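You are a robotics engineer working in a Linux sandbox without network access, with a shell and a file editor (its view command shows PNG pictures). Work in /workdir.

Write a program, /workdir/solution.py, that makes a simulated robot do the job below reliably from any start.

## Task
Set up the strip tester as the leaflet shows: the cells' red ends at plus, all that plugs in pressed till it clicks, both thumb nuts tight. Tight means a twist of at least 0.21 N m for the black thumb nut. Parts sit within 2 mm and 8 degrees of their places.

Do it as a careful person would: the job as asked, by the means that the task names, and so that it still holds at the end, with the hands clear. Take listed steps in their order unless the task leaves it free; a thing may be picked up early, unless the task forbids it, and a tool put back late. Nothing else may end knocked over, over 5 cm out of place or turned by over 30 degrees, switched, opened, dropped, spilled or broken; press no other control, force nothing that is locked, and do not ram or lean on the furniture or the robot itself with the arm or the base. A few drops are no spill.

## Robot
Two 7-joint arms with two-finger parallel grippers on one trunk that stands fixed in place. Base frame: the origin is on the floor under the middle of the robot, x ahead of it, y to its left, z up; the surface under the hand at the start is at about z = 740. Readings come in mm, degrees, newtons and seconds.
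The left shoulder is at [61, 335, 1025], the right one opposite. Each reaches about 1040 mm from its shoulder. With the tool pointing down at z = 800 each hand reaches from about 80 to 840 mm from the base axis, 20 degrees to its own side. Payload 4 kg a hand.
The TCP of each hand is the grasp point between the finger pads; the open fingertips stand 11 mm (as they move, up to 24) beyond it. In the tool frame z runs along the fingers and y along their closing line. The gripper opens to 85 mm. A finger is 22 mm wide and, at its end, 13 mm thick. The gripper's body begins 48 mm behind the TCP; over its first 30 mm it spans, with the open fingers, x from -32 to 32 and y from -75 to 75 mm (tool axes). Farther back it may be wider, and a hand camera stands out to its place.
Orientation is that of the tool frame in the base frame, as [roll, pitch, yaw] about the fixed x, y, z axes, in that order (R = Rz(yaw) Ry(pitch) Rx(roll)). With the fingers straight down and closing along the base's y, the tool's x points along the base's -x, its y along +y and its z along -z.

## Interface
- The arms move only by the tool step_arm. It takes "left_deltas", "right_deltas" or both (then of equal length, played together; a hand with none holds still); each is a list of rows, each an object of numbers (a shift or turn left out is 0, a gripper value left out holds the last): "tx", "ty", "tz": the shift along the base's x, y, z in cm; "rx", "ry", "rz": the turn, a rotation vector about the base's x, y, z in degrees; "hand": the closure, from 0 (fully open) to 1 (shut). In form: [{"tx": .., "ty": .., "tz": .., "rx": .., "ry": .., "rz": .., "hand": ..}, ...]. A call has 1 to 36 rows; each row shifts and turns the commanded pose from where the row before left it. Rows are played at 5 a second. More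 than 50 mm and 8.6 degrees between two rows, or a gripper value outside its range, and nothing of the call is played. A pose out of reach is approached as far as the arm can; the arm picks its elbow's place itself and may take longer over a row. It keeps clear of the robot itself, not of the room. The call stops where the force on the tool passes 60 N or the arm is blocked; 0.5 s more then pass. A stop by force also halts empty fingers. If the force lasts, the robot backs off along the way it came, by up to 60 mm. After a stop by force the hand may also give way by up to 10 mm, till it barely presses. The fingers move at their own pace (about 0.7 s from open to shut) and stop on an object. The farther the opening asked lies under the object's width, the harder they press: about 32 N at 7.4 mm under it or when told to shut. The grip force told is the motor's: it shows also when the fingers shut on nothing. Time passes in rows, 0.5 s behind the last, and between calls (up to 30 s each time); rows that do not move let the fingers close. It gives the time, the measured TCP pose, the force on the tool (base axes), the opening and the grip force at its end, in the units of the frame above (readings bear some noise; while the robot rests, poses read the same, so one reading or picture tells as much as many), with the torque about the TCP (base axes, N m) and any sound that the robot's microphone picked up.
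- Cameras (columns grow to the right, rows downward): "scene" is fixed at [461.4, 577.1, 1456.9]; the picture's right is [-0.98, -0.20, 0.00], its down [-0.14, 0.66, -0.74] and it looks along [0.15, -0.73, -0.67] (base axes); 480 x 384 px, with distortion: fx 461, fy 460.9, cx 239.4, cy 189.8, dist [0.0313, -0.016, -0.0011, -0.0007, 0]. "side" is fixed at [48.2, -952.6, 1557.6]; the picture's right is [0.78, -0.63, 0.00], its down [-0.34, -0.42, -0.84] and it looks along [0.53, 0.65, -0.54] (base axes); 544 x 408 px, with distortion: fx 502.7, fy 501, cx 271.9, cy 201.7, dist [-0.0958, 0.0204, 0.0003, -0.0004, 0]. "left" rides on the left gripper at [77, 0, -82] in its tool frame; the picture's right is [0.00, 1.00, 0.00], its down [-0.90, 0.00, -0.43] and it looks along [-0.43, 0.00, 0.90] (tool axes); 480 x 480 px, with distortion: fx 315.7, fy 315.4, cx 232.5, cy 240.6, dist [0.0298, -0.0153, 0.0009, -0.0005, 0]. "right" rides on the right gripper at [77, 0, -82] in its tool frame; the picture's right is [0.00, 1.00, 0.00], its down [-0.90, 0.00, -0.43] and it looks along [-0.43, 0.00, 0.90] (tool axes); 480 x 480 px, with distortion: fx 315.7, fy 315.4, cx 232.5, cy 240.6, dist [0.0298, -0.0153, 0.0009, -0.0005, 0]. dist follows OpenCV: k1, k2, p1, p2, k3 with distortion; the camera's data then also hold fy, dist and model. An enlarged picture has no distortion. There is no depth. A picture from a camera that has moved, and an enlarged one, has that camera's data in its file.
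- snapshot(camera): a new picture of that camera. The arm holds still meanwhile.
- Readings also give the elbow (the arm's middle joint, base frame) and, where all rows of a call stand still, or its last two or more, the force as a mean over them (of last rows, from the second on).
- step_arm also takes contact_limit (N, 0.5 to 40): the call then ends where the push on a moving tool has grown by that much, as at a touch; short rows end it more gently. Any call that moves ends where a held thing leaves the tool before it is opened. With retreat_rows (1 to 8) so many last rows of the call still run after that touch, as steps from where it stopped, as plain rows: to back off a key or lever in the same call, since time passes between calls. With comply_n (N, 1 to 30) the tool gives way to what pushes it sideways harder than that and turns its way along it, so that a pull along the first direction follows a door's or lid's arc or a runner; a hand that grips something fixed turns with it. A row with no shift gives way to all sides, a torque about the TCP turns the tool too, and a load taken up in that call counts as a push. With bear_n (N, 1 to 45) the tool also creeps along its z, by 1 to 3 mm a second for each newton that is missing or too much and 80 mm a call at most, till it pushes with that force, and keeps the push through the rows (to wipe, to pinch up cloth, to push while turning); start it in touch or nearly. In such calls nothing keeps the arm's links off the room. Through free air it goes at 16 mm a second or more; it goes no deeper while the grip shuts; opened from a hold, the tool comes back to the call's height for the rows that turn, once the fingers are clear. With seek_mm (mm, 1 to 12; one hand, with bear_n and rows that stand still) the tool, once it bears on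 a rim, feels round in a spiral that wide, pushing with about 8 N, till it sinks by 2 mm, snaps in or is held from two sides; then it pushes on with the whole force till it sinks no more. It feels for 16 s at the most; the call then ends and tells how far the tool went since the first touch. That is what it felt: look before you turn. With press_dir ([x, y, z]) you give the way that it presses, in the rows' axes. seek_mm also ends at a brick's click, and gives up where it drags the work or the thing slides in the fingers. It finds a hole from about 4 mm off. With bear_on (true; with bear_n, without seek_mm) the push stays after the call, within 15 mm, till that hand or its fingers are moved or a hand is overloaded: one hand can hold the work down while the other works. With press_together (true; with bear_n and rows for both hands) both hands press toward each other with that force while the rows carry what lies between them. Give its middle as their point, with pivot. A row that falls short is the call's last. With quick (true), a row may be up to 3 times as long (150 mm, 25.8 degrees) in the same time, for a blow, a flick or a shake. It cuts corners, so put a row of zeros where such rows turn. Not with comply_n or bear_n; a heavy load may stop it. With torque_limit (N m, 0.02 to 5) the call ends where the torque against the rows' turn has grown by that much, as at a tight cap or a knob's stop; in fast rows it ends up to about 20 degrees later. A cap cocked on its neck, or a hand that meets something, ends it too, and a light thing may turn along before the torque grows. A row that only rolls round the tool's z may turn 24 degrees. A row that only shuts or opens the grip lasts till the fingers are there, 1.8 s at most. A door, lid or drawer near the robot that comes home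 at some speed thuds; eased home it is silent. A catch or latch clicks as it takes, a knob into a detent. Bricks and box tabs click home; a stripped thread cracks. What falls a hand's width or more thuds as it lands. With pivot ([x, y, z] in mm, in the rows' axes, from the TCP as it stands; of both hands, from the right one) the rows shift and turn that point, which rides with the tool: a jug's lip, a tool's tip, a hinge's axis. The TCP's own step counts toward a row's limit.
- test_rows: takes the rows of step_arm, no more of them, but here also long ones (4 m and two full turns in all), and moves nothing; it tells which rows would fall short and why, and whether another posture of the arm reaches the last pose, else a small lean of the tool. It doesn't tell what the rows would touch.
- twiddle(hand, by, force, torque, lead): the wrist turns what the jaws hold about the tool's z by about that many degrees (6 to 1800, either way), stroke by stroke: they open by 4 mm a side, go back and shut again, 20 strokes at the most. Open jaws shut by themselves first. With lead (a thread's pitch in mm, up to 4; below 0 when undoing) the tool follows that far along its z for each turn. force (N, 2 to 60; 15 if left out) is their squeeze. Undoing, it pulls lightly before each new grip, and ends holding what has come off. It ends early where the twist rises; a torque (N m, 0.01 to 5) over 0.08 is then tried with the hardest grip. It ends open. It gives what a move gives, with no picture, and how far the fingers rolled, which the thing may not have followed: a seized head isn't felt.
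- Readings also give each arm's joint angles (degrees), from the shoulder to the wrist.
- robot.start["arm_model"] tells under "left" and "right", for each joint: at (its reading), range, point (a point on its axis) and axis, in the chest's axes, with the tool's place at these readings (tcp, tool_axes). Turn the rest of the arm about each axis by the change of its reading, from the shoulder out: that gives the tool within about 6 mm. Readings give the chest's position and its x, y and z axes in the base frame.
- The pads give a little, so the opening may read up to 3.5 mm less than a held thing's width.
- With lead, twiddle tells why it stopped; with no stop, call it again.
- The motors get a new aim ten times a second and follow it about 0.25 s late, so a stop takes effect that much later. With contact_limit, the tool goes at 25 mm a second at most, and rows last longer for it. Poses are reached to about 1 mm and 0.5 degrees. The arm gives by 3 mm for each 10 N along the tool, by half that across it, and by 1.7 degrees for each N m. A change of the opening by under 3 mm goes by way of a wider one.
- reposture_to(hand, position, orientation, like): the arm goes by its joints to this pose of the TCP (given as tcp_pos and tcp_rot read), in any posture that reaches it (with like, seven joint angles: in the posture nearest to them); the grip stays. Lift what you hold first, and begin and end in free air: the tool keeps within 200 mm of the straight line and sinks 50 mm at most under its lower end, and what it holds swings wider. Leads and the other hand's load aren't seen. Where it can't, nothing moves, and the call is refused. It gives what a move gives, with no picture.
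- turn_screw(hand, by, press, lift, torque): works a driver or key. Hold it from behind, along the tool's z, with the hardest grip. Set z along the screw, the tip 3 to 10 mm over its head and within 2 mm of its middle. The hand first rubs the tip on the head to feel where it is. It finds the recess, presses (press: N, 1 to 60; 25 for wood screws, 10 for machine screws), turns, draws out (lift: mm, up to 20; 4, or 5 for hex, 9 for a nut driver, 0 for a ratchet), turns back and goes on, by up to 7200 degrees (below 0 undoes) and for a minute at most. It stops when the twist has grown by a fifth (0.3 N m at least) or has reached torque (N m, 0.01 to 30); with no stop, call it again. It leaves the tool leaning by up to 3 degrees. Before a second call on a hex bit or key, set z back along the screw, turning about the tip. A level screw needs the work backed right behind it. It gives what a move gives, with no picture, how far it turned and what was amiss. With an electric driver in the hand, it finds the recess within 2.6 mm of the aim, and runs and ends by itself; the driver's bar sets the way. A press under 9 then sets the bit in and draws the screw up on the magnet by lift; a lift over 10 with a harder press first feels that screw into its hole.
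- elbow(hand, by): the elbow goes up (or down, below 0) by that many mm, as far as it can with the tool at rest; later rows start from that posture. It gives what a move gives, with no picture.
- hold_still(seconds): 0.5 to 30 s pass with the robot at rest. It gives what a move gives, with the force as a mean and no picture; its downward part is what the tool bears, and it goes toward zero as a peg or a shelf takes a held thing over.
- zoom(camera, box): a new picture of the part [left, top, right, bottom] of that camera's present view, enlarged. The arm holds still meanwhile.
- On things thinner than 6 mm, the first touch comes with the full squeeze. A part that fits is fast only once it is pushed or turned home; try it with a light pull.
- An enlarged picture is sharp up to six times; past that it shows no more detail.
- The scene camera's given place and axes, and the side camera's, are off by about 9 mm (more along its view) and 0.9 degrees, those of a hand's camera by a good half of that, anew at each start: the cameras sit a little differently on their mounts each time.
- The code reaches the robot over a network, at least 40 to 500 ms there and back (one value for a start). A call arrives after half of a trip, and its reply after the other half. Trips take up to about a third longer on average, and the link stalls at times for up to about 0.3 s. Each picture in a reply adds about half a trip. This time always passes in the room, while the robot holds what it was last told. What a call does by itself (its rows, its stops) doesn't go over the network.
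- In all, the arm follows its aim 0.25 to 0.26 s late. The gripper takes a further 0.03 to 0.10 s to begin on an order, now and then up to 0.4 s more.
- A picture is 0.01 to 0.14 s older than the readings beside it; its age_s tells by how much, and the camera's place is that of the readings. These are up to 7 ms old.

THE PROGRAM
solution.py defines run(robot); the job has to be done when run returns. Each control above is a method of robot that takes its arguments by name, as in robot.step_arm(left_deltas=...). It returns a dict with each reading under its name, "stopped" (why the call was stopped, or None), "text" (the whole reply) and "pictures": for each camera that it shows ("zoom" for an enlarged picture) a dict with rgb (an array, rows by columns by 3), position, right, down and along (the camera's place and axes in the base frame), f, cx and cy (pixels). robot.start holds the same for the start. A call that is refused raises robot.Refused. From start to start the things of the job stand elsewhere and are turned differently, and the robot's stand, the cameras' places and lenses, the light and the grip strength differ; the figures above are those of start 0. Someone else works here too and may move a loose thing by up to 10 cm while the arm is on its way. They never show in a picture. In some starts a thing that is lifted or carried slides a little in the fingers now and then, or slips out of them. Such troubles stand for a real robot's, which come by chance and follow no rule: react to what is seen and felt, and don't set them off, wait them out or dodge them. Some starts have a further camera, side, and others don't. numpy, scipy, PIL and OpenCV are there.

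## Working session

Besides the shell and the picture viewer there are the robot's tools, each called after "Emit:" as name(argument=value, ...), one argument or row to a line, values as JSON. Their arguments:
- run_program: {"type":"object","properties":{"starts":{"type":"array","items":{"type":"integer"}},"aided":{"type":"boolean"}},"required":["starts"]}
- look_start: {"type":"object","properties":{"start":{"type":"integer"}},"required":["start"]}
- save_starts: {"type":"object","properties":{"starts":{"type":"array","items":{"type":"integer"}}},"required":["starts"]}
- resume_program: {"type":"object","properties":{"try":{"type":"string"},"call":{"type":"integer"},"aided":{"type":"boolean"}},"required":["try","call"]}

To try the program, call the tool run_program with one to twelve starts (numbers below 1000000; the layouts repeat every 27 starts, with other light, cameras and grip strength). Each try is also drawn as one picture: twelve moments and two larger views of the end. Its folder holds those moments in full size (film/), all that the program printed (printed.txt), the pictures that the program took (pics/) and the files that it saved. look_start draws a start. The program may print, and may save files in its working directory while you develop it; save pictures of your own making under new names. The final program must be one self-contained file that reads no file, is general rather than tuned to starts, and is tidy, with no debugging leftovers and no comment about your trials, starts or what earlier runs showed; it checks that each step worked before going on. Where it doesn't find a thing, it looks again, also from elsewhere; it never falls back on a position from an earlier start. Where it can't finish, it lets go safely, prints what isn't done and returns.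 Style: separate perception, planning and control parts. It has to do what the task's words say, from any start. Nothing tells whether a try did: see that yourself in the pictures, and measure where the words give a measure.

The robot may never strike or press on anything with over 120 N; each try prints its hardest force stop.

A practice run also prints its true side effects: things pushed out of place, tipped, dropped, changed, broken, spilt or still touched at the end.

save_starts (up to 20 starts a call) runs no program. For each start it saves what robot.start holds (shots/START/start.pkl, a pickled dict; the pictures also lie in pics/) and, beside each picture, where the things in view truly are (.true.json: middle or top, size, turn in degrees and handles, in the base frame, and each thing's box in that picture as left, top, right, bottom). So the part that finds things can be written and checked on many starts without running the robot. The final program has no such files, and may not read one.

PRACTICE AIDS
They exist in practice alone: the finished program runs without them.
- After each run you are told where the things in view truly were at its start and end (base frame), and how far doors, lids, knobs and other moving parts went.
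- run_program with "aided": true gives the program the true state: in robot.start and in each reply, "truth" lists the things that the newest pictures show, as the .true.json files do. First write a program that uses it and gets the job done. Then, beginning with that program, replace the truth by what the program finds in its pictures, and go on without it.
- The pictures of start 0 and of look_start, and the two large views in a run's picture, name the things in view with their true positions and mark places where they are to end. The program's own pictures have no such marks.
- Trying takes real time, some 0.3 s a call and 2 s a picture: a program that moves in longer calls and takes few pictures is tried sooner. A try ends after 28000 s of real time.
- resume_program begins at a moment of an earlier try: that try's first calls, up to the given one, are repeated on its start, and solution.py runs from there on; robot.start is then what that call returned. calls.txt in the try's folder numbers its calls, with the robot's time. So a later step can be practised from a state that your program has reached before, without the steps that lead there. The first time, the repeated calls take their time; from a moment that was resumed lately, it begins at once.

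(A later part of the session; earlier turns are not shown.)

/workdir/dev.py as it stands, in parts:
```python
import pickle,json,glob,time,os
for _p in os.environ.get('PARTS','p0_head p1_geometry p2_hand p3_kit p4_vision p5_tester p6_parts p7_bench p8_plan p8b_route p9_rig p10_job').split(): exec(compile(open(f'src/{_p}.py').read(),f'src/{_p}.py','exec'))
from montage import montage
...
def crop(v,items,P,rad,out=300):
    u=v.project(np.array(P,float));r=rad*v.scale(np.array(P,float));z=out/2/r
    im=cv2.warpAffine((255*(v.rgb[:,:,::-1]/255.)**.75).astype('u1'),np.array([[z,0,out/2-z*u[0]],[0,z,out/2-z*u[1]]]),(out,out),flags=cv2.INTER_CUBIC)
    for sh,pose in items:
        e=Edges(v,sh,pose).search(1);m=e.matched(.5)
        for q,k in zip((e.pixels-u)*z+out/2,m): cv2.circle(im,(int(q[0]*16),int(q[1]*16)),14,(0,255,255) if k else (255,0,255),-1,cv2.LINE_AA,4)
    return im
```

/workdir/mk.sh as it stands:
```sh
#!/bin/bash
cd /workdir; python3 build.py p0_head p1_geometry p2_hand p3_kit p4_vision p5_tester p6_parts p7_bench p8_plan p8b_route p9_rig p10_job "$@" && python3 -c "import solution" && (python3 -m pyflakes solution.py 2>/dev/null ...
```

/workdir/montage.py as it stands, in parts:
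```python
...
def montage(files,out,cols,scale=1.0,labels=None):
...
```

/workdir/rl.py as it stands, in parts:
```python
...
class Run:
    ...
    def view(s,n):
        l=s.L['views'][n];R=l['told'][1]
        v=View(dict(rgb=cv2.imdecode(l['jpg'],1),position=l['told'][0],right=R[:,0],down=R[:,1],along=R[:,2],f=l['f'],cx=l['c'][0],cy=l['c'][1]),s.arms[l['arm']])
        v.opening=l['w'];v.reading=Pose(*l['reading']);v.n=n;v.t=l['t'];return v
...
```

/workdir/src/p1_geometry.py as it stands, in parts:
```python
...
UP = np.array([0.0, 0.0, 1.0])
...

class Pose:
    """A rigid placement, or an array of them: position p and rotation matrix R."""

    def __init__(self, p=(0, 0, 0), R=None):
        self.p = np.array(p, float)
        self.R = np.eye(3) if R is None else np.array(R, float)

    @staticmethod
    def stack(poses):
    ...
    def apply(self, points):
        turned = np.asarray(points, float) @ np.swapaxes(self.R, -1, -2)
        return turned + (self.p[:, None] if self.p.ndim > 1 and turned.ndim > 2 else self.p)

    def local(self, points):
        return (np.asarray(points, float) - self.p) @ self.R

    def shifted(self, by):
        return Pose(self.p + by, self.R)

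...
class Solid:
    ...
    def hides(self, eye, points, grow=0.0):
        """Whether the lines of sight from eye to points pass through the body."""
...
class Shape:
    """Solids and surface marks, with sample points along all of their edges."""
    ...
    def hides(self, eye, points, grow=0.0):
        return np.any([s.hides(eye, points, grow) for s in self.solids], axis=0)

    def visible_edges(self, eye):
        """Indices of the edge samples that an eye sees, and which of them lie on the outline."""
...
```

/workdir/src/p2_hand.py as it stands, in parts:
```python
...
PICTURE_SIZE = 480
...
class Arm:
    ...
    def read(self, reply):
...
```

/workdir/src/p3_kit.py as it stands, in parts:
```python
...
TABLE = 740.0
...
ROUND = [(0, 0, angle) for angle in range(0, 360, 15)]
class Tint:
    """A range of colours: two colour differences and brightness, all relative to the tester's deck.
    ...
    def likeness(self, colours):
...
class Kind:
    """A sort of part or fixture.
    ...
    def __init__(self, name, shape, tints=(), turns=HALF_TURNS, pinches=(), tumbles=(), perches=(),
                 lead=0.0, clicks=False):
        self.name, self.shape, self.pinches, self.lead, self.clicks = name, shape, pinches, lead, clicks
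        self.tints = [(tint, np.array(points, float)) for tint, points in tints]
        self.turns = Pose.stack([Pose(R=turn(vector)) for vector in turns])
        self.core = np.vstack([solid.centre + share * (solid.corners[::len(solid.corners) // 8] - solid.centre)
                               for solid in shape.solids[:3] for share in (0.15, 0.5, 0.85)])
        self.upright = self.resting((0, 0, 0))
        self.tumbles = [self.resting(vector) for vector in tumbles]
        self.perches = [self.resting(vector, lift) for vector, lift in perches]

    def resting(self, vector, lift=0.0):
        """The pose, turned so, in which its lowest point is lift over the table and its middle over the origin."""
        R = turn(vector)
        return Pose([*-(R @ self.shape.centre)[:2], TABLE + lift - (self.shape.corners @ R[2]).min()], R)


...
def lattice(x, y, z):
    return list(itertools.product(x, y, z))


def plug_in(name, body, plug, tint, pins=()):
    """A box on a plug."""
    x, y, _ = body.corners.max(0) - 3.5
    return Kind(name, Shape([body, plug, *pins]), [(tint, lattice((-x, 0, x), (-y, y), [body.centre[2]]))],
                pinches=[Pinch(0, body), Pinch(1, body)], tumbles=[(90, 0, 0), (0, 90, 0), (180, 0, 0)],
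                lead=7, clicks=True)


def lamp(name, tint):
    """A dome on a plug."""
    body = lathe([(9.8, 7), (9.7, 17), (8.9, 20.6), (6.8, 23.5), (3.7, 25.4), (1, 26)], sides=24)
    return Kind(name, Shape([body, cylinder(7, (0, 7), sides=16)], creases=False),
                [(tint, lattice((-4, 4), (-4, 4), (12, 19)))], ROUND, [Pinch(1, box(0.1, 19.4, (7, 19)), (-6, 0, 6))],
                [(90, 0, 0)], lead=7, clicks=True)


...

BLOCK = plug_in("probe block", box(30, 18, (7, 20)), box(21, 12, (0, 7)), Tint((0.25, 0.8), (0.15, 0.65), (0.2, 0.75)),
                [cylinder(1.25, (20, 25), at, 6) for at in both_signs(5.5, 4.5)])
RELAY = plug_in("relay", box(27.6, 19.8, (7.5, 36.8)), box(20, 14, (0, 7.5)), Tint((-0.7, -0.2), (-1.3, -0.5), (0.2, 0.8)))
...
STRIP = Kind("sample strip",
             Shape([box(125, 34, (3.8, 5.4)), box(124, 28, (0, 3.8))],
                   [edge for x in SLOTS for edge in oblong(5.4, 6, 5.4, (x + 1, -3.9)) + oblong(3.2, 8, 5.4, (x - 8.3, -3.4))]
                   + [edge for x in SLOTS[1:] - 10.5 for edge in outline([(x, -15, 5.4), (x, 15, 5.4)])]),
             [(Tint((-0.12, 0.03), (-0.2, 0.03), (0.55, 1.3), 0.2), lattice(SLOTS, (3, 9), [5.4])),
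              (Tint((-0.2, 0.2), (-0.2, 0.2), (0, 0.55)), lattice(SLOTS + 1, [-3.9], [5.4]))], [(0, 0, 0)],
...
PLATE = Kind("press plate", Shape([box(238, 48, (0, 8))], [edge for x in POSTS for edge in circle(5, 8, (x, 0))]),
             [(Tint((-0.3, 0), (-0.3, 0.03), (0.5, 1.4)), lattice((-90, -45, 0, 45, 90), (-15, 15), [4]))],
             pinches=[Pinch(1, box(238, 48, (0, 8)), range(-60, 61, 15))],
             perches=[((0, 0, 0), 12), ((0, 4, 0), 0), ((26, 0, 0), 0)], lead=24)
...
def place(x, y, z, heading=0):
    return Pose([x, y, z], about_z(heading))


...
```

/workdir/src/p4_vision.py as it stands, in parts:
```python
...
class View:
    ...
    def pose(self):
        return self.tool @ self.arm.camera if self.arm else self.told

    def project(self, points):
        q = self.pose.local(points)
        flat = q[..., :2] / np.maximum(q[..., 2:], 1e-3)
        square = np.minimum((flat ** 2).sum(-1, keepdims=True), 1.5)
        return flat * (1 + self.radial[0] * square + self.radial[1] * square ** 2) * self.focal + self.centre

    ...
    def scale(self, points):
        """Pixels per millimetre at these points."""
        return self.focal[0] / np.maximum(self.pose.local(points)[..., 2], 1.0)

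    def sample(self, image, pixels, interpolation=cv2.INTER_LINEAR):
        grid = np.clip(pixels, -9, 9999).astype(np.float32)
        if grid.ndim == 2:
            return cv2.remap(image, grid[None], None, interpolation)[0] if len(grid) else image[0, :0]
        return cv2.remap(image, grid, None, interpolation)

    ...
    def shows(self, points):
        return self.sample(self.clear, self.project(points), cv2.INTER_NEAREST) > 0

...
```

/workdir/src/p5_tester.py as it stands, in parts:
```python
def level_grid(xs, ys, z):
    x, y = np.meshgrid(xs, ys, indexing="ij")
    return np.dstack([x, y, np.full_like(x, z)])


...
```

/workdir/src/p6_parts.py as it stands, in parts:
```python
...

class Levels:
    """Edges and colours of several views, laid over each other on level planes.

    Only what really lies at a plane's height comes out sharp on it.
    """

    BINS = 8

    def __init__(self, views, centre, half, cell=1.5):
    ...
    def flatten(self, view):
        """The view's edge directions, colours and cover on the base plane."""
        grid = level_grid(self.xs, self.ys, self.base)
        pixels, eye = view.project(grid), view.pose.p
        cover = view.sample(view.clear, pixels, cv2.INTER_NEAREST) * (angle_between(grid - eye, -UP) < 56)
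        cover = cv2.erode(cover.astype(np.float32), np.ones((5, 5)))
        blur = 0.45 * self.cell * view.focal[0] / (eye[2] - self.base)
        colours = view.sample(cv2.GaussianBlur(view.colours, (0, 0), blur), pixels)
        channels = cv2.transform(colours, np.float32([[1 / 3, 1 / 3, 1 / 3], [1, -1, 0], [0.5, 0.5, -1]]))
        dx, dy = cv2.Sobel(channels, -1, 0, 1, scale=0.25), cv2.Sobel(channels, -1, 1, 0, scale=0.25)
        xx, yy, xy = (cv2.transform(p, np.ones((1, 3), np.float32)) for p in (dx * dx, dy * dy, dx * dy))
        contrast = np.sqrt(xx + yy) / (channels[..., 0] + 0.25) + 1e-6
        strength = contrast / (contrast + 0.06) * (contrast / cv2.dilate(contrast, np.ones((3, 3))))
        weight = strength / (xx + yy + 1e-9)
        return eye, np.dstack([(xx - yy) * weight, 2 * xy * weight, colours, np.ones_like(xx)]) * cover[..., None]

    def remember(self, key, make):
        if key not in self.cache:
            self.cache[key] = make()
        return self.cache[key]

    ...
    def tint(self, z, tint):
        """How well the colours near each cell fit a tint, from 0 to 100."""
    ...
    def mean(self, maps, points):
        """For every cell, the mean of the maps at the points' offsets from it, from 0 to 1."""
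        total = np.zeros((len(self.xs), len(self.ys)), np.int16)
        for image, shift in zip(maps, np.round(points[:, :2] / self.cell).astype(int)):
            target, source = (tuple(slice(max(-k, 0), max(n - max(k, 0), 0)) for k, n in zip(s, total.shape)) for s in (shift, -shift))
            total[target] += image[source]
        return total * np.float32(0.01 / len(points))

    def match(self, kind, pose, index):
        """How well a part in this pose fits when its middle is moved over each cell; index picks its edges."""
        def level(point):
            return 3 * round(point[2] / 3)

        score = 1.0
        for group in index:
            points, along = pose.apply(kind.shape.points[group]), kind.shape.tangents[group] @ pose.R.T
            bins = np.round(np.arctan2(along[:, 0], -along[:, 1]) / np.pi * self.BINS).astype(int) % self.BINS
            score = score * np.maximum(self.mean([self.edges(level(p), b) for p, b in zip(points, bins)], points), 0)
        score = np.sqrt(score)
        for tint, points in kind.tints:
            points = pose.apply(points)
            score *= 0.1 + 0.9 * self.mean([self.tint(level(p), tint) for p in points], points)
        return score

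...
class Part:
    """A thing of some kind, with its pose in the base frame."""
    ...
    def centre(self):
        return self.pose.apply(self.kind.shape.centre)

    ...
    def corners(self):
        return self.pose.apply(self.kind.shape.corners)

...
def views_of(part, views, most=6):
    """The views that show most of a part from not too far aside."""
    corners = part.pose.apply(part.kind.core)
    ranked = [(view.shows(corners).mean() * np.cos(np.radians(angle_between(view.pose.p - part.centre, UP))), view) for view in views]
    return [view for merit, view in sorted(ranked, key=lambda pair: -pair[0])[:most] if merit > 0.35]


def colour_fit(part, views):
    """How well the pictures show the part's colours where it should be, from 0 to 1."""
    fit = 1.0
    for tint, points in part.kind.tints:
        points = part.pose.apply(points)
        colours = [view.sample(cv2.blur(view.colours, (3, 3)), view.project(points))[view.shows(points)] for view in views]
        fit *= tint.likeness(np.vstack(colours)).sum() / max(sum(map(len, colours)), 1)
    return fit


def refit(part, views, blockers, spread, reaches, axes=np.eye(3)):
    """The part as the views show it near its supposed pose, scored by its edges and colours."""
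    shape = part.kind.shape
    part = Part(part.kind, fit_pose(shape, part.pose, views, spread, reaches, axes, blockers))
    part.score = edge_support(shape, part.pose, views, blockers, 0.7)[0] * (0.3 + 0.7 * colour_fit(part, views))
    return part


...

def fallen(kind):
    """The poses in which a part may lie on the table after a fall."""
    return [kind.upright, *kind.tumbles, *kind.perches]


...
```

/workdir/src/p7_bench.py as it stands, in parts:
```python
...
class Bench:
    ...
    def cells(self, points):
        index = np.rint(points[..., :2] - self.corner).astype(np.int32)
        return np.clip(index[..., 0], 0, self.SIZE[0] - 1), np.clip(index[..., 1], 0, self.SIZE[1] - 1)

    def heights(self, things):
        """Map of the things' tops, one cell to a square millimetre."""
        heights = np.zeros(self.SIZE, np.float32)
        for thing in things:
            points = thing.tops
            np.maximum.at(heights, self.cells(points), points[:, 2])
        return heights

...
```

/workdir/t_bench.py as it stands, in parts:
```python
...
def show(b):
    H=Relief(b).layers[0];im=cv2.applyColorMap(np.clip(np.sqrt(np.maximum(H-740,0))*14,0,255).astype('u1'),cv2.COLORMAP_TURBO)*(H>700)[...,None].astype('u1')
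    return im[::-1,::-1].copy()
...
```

View /workdir/runs/017_start121/film.png

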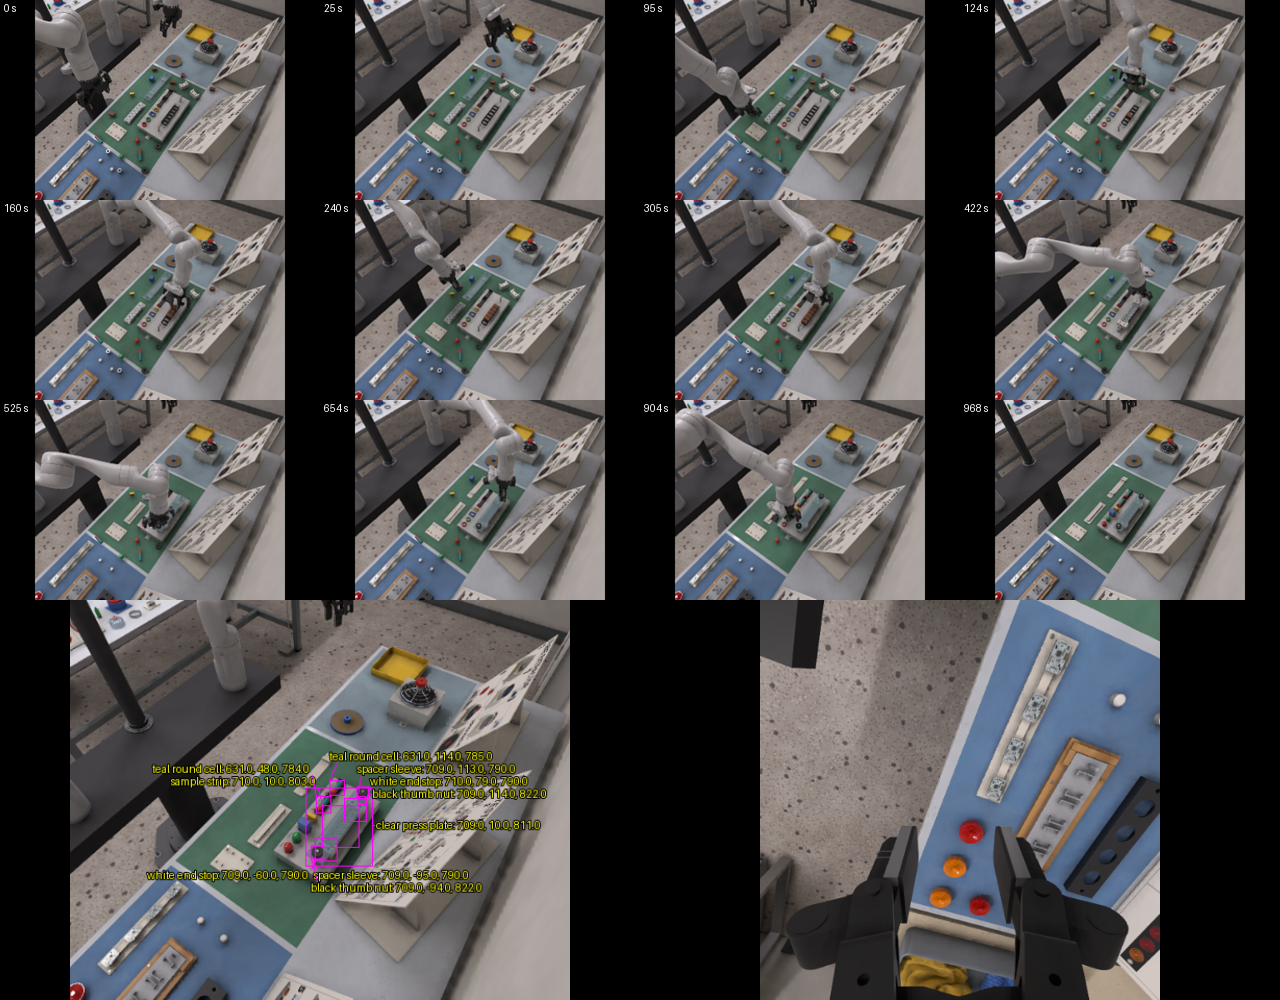

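```bash
cd /workdir && cp -r src src_old3 && python3 - <<'E'
import re
s=open('src/p6_parts.py').read()
old=s[s.index("        channels = cv2.transform(colours, np.float32([[1 / 3"):s.index("    def remember(self, key, make):")]
s=s.replace(old,"        return eye, np.dstack([edge_field(colours), colours, np.ones_like(cover)]) * cover[..., None]\n\n")
s=s.replace('''class Levels:''','''def edge_field(colours):
    """For each pixel its edge's strength, up to 1, times the cosine and sine of twice its angle from the rows' axis."""
    channels = cv2.transform(colours, np.float32([[1 / 3, 1 / 3, 1 / 3], [1, -1, 0], [0.5, 0.5, -1]]))
    dx, dy = cv2.Sobel(channels, -1, 0, 1, scale=0.25), cv2.Sobel(channels, -1, 1, 0, scale=0.25)
    xx, yy, xy = (cv2.transform(p, np.ones((1, 3), np.float32)) for p in (dx * dx, dy * dy, dx * dy))
    contrast = np.sqrt(xx + yy) / (channels[..., 0] + 0.25) + 1e-6
    strength = contrast / (contrast + 0.06) * (contrast / cv2.dilate(contrast, np.ones((3, 3))))
    return np.dstack([xx - yy, 2 * xy]) * (strength / (xx + yy + 1e-9))[..., None]


class Levels:''',1)
s=s[:s.index("def fallen(kind):")].rstrip()+"\n"
open('src/p6_parts.py','w').write(s)
E
cat > src/p6b_hunt.py <<'E'
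@functools.lru_cache(maxsize=None)
def aspects(kind):
    """Directions all round a part, and for each the edge samples that show best from there."""
    shape, k = kind.shape, np.arange(240) + 0.5
    z = 1 - 2 * k / len(k)
    directions = np.c_[np.sqrt(1 - z * z) * np.cos(2.39996 * k), np.sqrt(1 - z * z) * np.sin(2.39996 * k), z]
    chosen = []
    for direction in directions:
        index, rim = shape.visible_edges(shape.centre + 400 * direction)
        axis = np.abs(shape.tangents[index]).argmax(1)
        weight = (0.4 + rim) * np.linalg.norm(np.cross(shape.tangents[index], direction), axis=1) / np.bincount(axis)[axis] ** 0.4
        chosen.append(index[np.searchsorted(np.cumsum(weight), (np.arange(32) + 0.5) / 32 * weight.sum())])
    return directions, (shape.points - shape.centre)[chosen].astype(np.float32), shape.tangents[chosen].astype(np.float32)


class Hunt:
    """A search for a part that may lie in any attitude: many poses are drawn, scored in all views, and bred.

    The poses place the part's middle, not its origin.
    """

    def __init__(self, kind, views, centre):
        self.kind, self.random = kind, np.random.default_rng(0)
        self.maps = [self.prepare(view, centre) for view in views]

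    def prepare(self, view, centre):
        """The camera's matrix and eye, and images of cover, tints and edges (blurred three ways), a millimetre to a pixel."""
        size = int(PICTURE_SIZE * min(1 / view.scale(centre), 1))
        colours, clear = (cv2.resize(image, (size, size), interpolation=cv2.INTER_AREA) for image in (view.colours, view.clear))
        clear = cv2.erode(clear, np.ones((3, 3)), borderValue=0).astype(np.float32)
        field = edge_field(cv2.GaussianBlur(colours, (0, 0), 0.6)) * clear[..., None]
        fields = [cv2.GaussianBlur(field, (0, 0), blur) * (0.5 + blur) for blur in (3, 1.8, 1)]
        fields = [(f / np.maximum(np.linalg.norm(f, axis=2, keepdims=True), 1)).view(np.complex64).ravel() for f in fields]
        tints = [cv2.GaussianBlur(tint.likeness(colours) * clear, (0, 0), 1.5).ravel() for tint, _ in self.kind.tints]
        lens = np.c_[np.diag(view.focal), view.centre + 0.5] * size / PICTURE_SIZE
        return np.vstack([lens, UP]) @ view.pose.R.T, view.pose.p, size, clear.ravel(), tints, fields

    @staticmethod
    def pixels(points, size):
        """Columns, rows and flat indices of points that were put through a camera's matrix."""
        u, v = (points[..., k] / np.maximum(points[..., 2], 1) for k in (0, 1))
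        return u, v, np.clip(v, 0, size - 1).astype(np.int32) * size + np.clip(u, 0, size - 1).astype(np.int32)

    def glow(self, points):
        """How much the views agree that points have the part's main colour."""
        total = cover = 0.0
        for matrix, eye, size, clear, tints, _ in self.maps:
            index = self.pixels((points - eye) @ matrix.T, size)[2]
            total, cover = total + tints[0][index], cover + clear[index]
        return total / (cover + 0.5)

    def score(self, poses, level):
        """How well poses fit the views, with the edges at one level of sharpness."""
        kind = self.kind
        directions, points, tangents = aspects(kind)
        sums = np.zeros((len(kind.tints) + 1, 2, len(poses.p)))
        for matrix, eye, size, clear, tints, fields in self.maps:
            aspect = (np.einsum("ni,nij->nj", eye - poses.p, poses.R) @ directions.T).argmax(1)
            axes = np.swapaxes(matrix @ poses.R, 1, 2).astype(np.float32)
            middle = ((poses.p - eye) @ matrix.T).astype(np.float32)[:, None]
            u, v, index = self.pixels(points[aspect] @ axes + middle, size)
            along = tangents[aspect] @ axes
            across = (along[..., 0] - u * along[..., 2]) + 1j * (along[..., 1] - v * along[..., 2])
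            response = (fields[level][index] * across * across).real / (across.real ** 2 + across.imag ** 2 + 1e-6)
            sums[0] += response.mean(1), clear[index].mean(1)
            for k, (_, inside) in enumerate(kind.tints):
                index = self.pixels((inside - kind.shape.centre).astype(np.float32) @ axes + middle, size)[2]
                sums[k + 1] += tints[k][index].mean(1), clear[index].mean(1)
        return sums[0, 0] / (sums[0, 1] + 0.6) * np.prod(0.25 + 0.75 * sums[1:, 0] / (sums[1:, 1] + 0.05), axis=0)

    def draw(self, spots, count, ground):
        """Random poses that rest on the ground near the spots: half of them in any attitude, the others nearly flat."""
        kind, random = self.kind, self.random
        rests = np.array([rest.R for rest in [kind.upright, *kind.tumbles]])[random.integers(len(kind.tumbles) + 1, size=count)]
        sway = np.minimum(25 / kind.gyration, 3) * random.choice([0.02, 0.15, 0.5, 1], (count, 1)) * random.normal(size=(count, 3))
        R = Rotation.from_rotvec(random.uniform(0, 2 * np.pi, (count, 1)) * UP).as_matrix() @ rests @ Rotation.from_rotvec(sway).as_matrix()
        poses = Pose(np.c_[spots[random.integers(len(spots), size=count)] + random.uniform(-2, 2, (count, 2)), np.zeros(count)], R)
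        body = poses.apply(kind.body[None] - kind.shape.centre)
        poses.p[:, 2] = (ground(body) - body[..., 2]).max(1)
        return poses

    def breed(self, poses, level, step):
        """Each pose or the best of its variations, by about step millimetres; and the scores."""
        noise = self.random.normal(size=(len(poses.p), 12, 6)) * self.random.uniform(0.2, 1, (len(poses.p), 12, 1)) * step
        noise[:, 0] = 0
        R = poses.R[:, None] @ Rotation.from_rotvec((noise[..., 3:] / self.kind.gyration).reshape(-1, 3)).as_matrix().reshape(-1, 12, 3, 3)
        shift = (poses.R[:, None] @ (noise[..., :3] * (1 + np.ptp(self.kind.body, axis=0) / 80))[..., None])[..., 0] * 0.7
        brood = Pose((poses.p[:, None] + shift).reshape(-1, 3), R.reshape(-1, 3, 3))
        scores = self.scores(brood, level).reshape(-1, 12)
        return brood[12 * np.arange(len(scores)) + scores.argmax(1)], scores.max(1)

    def scores(self, poses, level):
        return np.concatenate([self.score(poses[first:first + 2000], level) for first in range(0, len(poses.p), 2000)])

    def fittest(self, poses, scores, count):
        """The best poses, but only one of those that are nearly alike."""
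        order = np.argsort(-scores)[:20 * count]
        axes = poses.R[order] if len(self.kind.turns.p) < 3 else poses.R[order] * np.abs(self.kind.turns.R.mean(0).diagonal()).round()
        keys = np.c_[poses.p[order] / 6, (axes * self.kind.gyration[::-1] / 6).reshape(-1, 9)].round()
        return poses[order[np.sort(np.unique(keys, axis=0, return_index=True)[1])][:count]]

    def run(self, centre, reach, ground):
        """The likeliest poses of the part within reach of a place; ground gives the height of what lies under points."""
        grid = level_grid(*[np.arange(c - reach, c + reach + 1, 3) for c in centre[:2]], 0).reshape(-1, 3)
        glow = np.max([self.glow(grid + (ground(grid) + lift)[:, None] * UP) for lift in (4, 10, 17, 25, 35)], axis=0)
        spots = grid[glow > 0.55 * glow.max(), :2]
        if glow.max() < 0.25:
            return []
        poses = [self.draw(spots, 10000, ground) for _ in range(int(np.clip(len(spots) / 25, 6, 40)))]
        poses = Pose(np.vstack([batch.p for batch in poses]), np.vstack([batch.R for batch in poses]))
        scores = self.scores(poses, 0)
        for count, level, step in [(3000, 0, 4), (2000, 0, 3.5), (1200, 0, 3), (800, 1, 2.5), (500, 1, 2), (300, 1, 2), (200, 1, 1.5),
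                                   (120, 2, 1.5), (80, 2, 1), (60, 2, 1), (60, 2, 0.7)]:
            poses, scores = self.breed(self.fittest(poses, scores, count), level, step)
        poses = self.fittest(poses, scores, 12) @ Pose(-self.kind.shape.centre)
        return [poses[k] for k in range(len(poses.p))]
E
python3 - <<'E'
s=open('/workdir/src/p3_kit.py').read()
s=s.replace('''        self.upright = self.resting((0, 0, 0))
''','''        self.body = spread_out(np.vstack([shape.corners, shape.points, self.core]), 48)
        self.gyration = np.sqrt(self.body.var(0).sum() - self.body.var(0))
        self.upright = self.resting((0, 0, 0))
''')
open('/workdir/src/p3_kit.py','w').write(s)
s=open('/workdir/src/p1_geometry.py').read()
s=s.replace('''class Pose:''','''def spread_out(points, count):
    """So many of the points, chosen to lie far apart."""
    chosen, distance = [], np.linalg.norm(points - points.mean(0), axis=1) + 1e6
    for _ in range(count):
        chosen.append(points[distance.argmax()])
        distance = np.minimum(distance, np.linalg.norm(points - chosen[-1], axis=1))
    return np.array(chosen)


class Pose:''',1)
open('/workdir/src/p1_geometry.py','w').write(s)
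E
sed -i 's/p6_parts p7_bench/p6_parts p6b_hunt p7_bench/' mk.sh dev.py
cat > t_hunt.py <<'E'
exec(open('rl.py').read())
def test(r,kind,vs,centre,reach,drop=()):
    b=r.b;things=[t for t in b.fixed+b.loose if not(t.kind is kind and (t in b.loose or np.linalg.norm((t.centre-centre)[:2])<5))]
    H=np.maximum(np.maximum(b.heights(things),b.clutter),TABLE);ground=lambda p:H[b.cells(p)]
    V=[r.view(n) for n in vs];t0=time.time();h=Hunt(kind,V,np.r_[centre[:2],TABLE+25]);P=h.run(centre,reach,ground);t1=time.time()
    bl=[t.placed for t in things];out=[]
    for p in P:
        q=refit(Part(kind,p),views_of(Part(kind,p),V),bl,[3,3,3,*np.degrees(3/kind.gyration)],(2,1.5,1),p.R)
        q.h=h.score((p@Pose(kind.shape.centre))[None],2)[0];out.append(q)
    print(kind.name,f'{t1-t0:.1f}s {time.time()-t1:.1f}s')
    for q in out[:12:2]:print('  ',q.centre.round(),f't{q.pose.tilt:.0f} h{q.pose.heading:.0f} s{q.score:.2f} c{colour_fit(q,V):.2f} hunt{q.h:.2f}')
    q=max(out,key=lambda q:q.score*q.h);return [crop(v,[q.placed],q.centre,kind.shape.radius+15) for v in V]
if __name__=='__main__':
    o=test(Run('runs/017_start114'),PLATE,range(56,60),np.array([468,-110,0.]),170)
    o+=test(Run('runs/017_start132'),BLOCK,range(30,34),np.array([415,360,0.]),170)
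    o+=test(Run('runs/017_start126'),STRIP,range(53,57),np.array([514,15,0.]),170)
    montage(o,'v/a.png',4,1.)
E
export OMP_NUM_THREADS=1 OPENBLAS_NUM_THREADS=1; python3 t_hunt.py
```

```text
Traceback (most recent call last):
  File "/workdir/t_hunt.py", line 14, in <module>
    o=test(Run('runs/017_start114'),PLATE,range(56,60),np.array([468,-110,0.]),170)
  File "/workdir/t_hunt.py", line 8, in test
    q=refit(Part(kind,p),views_of(Part(kind,p),V),bl,[3,3,3,*np.degrees(3/kind.gyration)],(2,1.5,1),p.R)
  File "src/p6_parts.py", line 184, in refit
    part.score = edge_support(shape, part.pose, views, blockers, 0.7)[0] * (0.3 + 0.7 * colour_fit(part, views))
                                                                                        ~~~~~~~~~~^^^^^^^^^^^^^
  File "src/p6_parts.py", line 176, in colour_fit
    fit *= tint.likeness(np.vstack(colours)).sum() / max(sum(map(len, colours)), 1)
                         ~~~~~~~~~^^^^^^^^^
ValueError: need at least one array to concatenate
```

View /workdir/v/a.png

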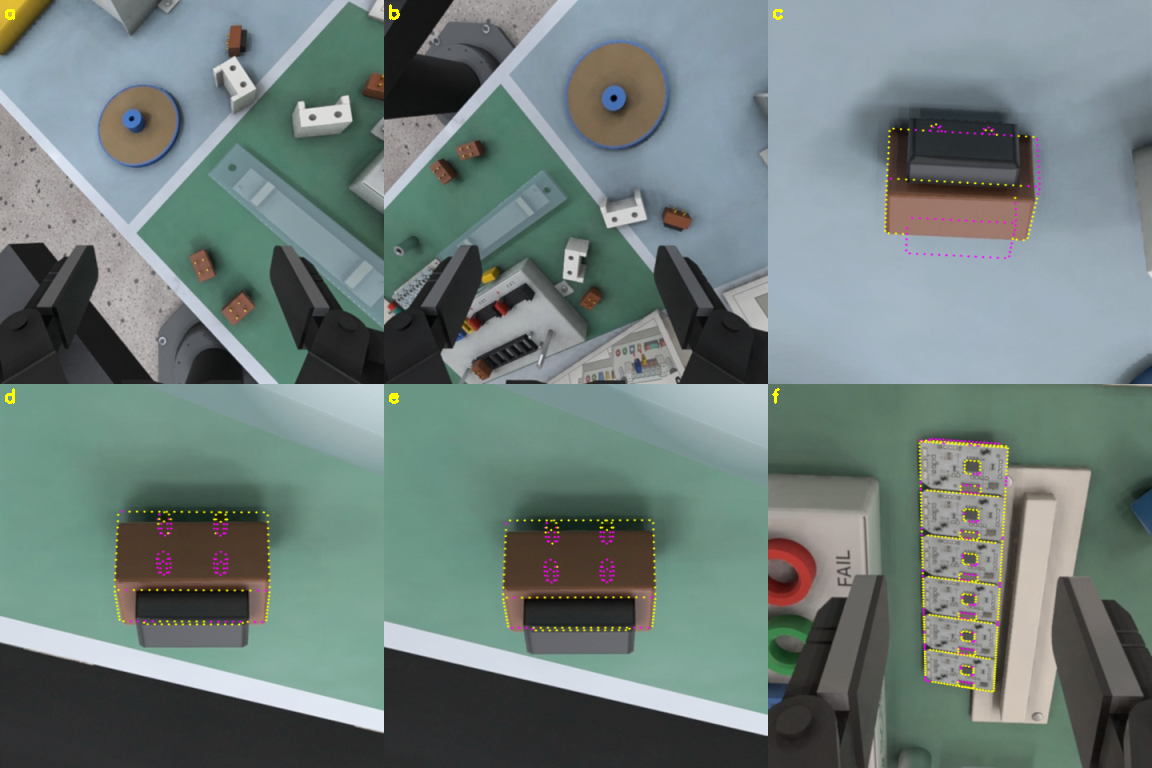

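```bash
cd /workdir && sed -i 's/views_of(Part(kind,p),V)/V/' t_hunt.py && export OMP_NUM_THREADS=1 OPENBLAS_NUM_THREADS=1; python3 t_hunt.py
```

```text
press plate 19.5s 2.6s
   [609.  55. 910.] t46 h27 s0.16 c0.00 hunt0.98
   [593.  51. 855.] t43 h-136 s0.12 c0.00 hunt0.80
   [622.  33. 926.] t17 h-147 s0.12 c0.00 hunt0.72
   [626.  23. 929.] t17 h23 s0.12 c0.00 hunt0.70
   [625.  58. 912.] t8 h-140 s0.13 c0.00 hunt0.66
   [597.  35. 882.] t52 h-139 s0.20 c0.00 hunt0.63
probe block 7.1s 1.5s
   [333. 255. 755.] t173 h67 s0.60 c1.00 hunt0.57
   [333. 255. 754.] t173 h-112 s0.62 c1.00 hunt0.55
   [333. 255. 756.] t170 h-113 s0.58 c1.00 hunt0.55
   [334. 256. 757.] t156 h67 s0.55 c1.00 hunt0.53
   [328. 200. 756.] t160 h-5 s0.48 c1.00 hunt0.53
   [333. 256. 756.] t166 h-112 s0.56 c1.00 hunt0.53
sample strip 20.3s 2.8s
   [ 391. -159.  789.] t51 h69 s0.13 c0.00 hunt0.55
   [ 361. -154.  786.] t79 h84 s0.08 c0.00 hunt0.48
   [ 356. -165.  778.] t104 h79 s0.11 c0.00 hunt0.41
   [ 365. -154.  782.] t48 h-69 s0.04 c0.00 hunt0.37
   [514.  15. 745.] t11 h-88 s0.73 c1.00 hunt0.36
   [514.  15. 745.] t11 h-88 s0.73 c1.00 hunt0.34
```

```bash
cd /workdir && python3 - <<'E'
s=open('src/p3_kit.py').read()
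s=s.replace('''    def resting(self, vector, lift=0.0):''','''    def swatches(self, eye):
        """Each tint with its points, and which of those no other solid of the part hides from an eye."""
        return [(tint, points, ~np.any([solid.hides(eye, points) & (solid.distance(points) > 0.1)
                                        for solid in self.shape.solids[:2]], axis=0)) for tint, points in self.tints]

    def resting(self, vector, lift=0.0):''')
s=s.replace('''    x, y, _ = body.corners.max(0) - 3.5
    return Kind(name, Shape([body, plug, *pins]), [(tint, lattice((-x, 0, x), (-y, y), [body.centre[2]]))],
''','''    x, y, _ = body.corners.max(0) - 3
    return Kind(name, Shape([body, plug, *pins]), [(tint, lattice((-x, 0, x), (-y, y), [body.centre[2]])), PLUG],
''')
s=s.replace('''[(tint, lattice((-4, 4), (-4, 4), (12, 19)))], ROUND''','''[(tint, lattice((-4, 4), (-4, 4), (12, 19))), PLUG], ROUND''')
s=s.replace('''
BLOCK = plug_in(''','''PLUG = (Tint((-0.2, 0.2), (-0.2, 0.2), (0, 0.55)), lattice((-4, 4), (-1, 1), [2.5]))

BLOCK = plug_in(''')
open('src/p3_kit.py','w').write(s)

s=open('src/p6_parts.py').read()
s=s.replace('''        for tint, points in kind.tints:
            points = pose.apply(points)
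            score *= 0.1 + 0.9 * self.mean([self.tint(level(p), tint) for p in points], points)
''','''        for tint, points, shown in kind.swatches(pose.local(pose.p + 3000 * UP)):
            if shown.any():
                points = pose.apply(points[shown])
                score *= 0.1 + 0.9 * self.mean([self.tint(level(p), tint) for p in points], points)
''')
old=s[s.index("    fit = 1.0\n    for tint, points in part.kind.tints"):s.index("def refit(")]
s=s.replace(old,'''    likeness = [[0.0]] + [[1.0] for _ in part.kind.tints[1:]]
    for view in views:
        colours = view.remember("smooth", lambda: cv2.blur(view.colours, (3, 3)))
        for samples, (tint, points, shown) in zip(likeness, part.kind.swatches(part.pose.local(view.pose.p))):
            points = part.pose.apply(points[shown])
            samples.extend(tint.likeness(view.sample(colours, view.project(points))[view.shows(points)]))
    return np.prod([np.mean(samples[len(samples) > 3:]) for samples in likeness])


''')
open('src/p6_parts.py','w').write(s)

s=open('src/p6b_hunt.py').read()
s=s.replace('''    """Directions all round a part, and for each the edge samples that show best from there."""''','''    """Directions all round a part; for each, the edge samples that show best from there, and which tint points show."""''')
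s=s.replace('''    chosen = []
    for direction''','''    size = np.minimum([solid.radius / 10 for solid in shape.solids] + [0.8], 1)[shape.owner] ** 2
    chosen, shown = [], []
    for direction''')
s=s.replace('''        weight = (0.4 + rim) * np.linalg.norm(np.cross(shape.tangents[index], direction), axis=1) / np.bincount(axis)[axis] ** 0.4
''','''        weight = (0.4 + rim) * size[index] * np.linalg.norm(np.cross(shape.tangents[index], direction), axis=1)
        weight /= np.bincount(axis, weight)[axis] ** 0.4 + 1e-6
        shown.append([swatch[2] for swatch in kind.swatches(shape.centre + 400 * direction)])
''')
s=s.replace('''    return directions, (shape.points - shape.centre)[chosen].astype(np.float32), shape.tangents[chosen].astype(np.float32)
''','''    return (directions, np.float32(shape.points - shape.centre)[chosen], np.float32(shape.tangents)[chosen],
            [np.float32(masks) for masks in zip(*shown)])
''')
s=s.replace("cv2.GaussianBlur(tint.likeness(colours) * clear, (0, 0), 1.5).ravel()","(cv2.GaussianBlur(tint.likeness(colours), (0, 0), 1.5) * clear).ravel()")
s=s.replace("directions, points, tangents = aspects(kind)","directions, points, tangents, shown = aspects(kind)")
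s=s.replace('''                sums[k + 1] += tints[k][index].mean(1), clear[index].mean(1)
        return sums[0, 0] / (sums[0, 1] + 0.6) * np.prod(0.25 + 0.75 * sums[1:, 0] / (sums[1:, 1] + 0.05), axis=0)
''','''                sums[k + 1] += (tints[k][index] * shown[k][aspect]).sum(1), (clear[index] * shown[k][aspect]).sum(1)
        sums[2:, 0] += 1
        colour = np.prod(0.25 + 0.75 * sums[1:, 0] / (sums[1:, 1] + 1), axis=0)
        return sums[0, 0] / (sums[0, 1] + 0.8) * colour / (1 + (self.sinking(poses) / 9) ** 2)

    def sinking(self, poses):
        """How deep poses put the part into the ground; below zero where they leave it in the air."""
        body = poses.apply(self.kind.body[None] - self.kind.shape.centre)
        return (self.ground(body) - body[..., 2]).max(1)
''')
s=s.replace('''        body = poses.apply(kind.body[None] - kind.shape.centre)
        poses.p[:, 2] = (ground(body) - body[..., 2]).max(1)
        return poses
''','''        return poses.shifted(self.sinking(poses)[:, None] * UP)
''')
s=s.replace("def __init__(self, kind, views, centre):\n        self.kind, self.random = kind, np.random.default_rng(0)","def __init__(self, kind, views, centre, ground):\n        self.kind, self.ground, self.random = kind, ground, np.random.default_rng(0)")
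s=s.replace("spots, count, ground)","spots, count)").replace("10000, ground)","10000)").replace("centre, reach, ground)","centre, reach)").replace("(ground(grid) + lift)","(self.ground(grid) + lift)")
open('src/p6b_hunt.py','w').write(s)
s=open('t_hunt.py').read()
s=s.replace("TABLE+25]);P=h.run(centre,reach,ground)","TABLE+25],ground);P=h.run(centre,reach)").replace("things=[t for","things=list(drop)+[t for")
s=s.replace("np.array([415,360,0.]),170)","np.array([415,360,0.]),170,[Part(BLOCK,place(x,y,740,h)) for x,y,h in[(332.8,255.4,67),(327.7,200.1,-5),(601.9,244.7,111)]])")
open('t_hunt.py','w').write(s)
E
export OMP_NUM_THREADS=1 OPENBLAS_NUM_THREADS=1; python3 t_hunt.py
```

```text
press plate 22.3s 6.0s
   [467. -93. 792.] t44 h90 s0.79 c1.00 hunt0.48
   [ 380. -113.  763.] t37 h-90 s0.45 c0.97 hunt0.35
   [ 569. -119.  769.] t104 h-90 s0.40 c0.98 hunt0.34
   [ 579. -112.  765.] t79 h90 s0.44 c1.00 hunt0.34
   [511. -81. 812.] t7 h-89 s0.36 c0.97 hunt0.33
   [ 590. -109.  755.] t19 h88 s0.32 c1.00 hunt0.33
probe block 9.1s 1.6s
   [559. 410. 749.] t88 h-143 s0.60 c0.71 hunt0.45
   [559. 410. 749.] t89 h37 s0.61 c0.70 hunt0.43
   [559. 410. 751.] t63 h47 s0.37 c1.00 hunt0.39
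   [558. 409. 752.] t90 h38 s0.53 c0.95 hunt0.38
   [557. 409. 751.] t83 h38 s0.54 c1.00 hunt0.38
   [558. 410. 756.] t89 h-143 s0.48 c1.00 hunt0.37
sample strip 24.5s 3.2s
   [514.  15. 745.] t11 h-88 s0.73 c1.00 hunt0.39
   [514.  15. 745.] t11 h-88 s0.74 c1.00 hunt0.36
   [482.  31. 767.] t124 h-90 s0.09 c0.00 hunt0.33
   [489.  40. 772.] t111 h-90 s0.25 c0.59 hunt0.30
   [489.  34. 771.] t108 h-92 s0.14 c0.32 hunt0.29
   [355.  54. 762.] t132 h85 s0.09 c0.00 hunt0.28
```

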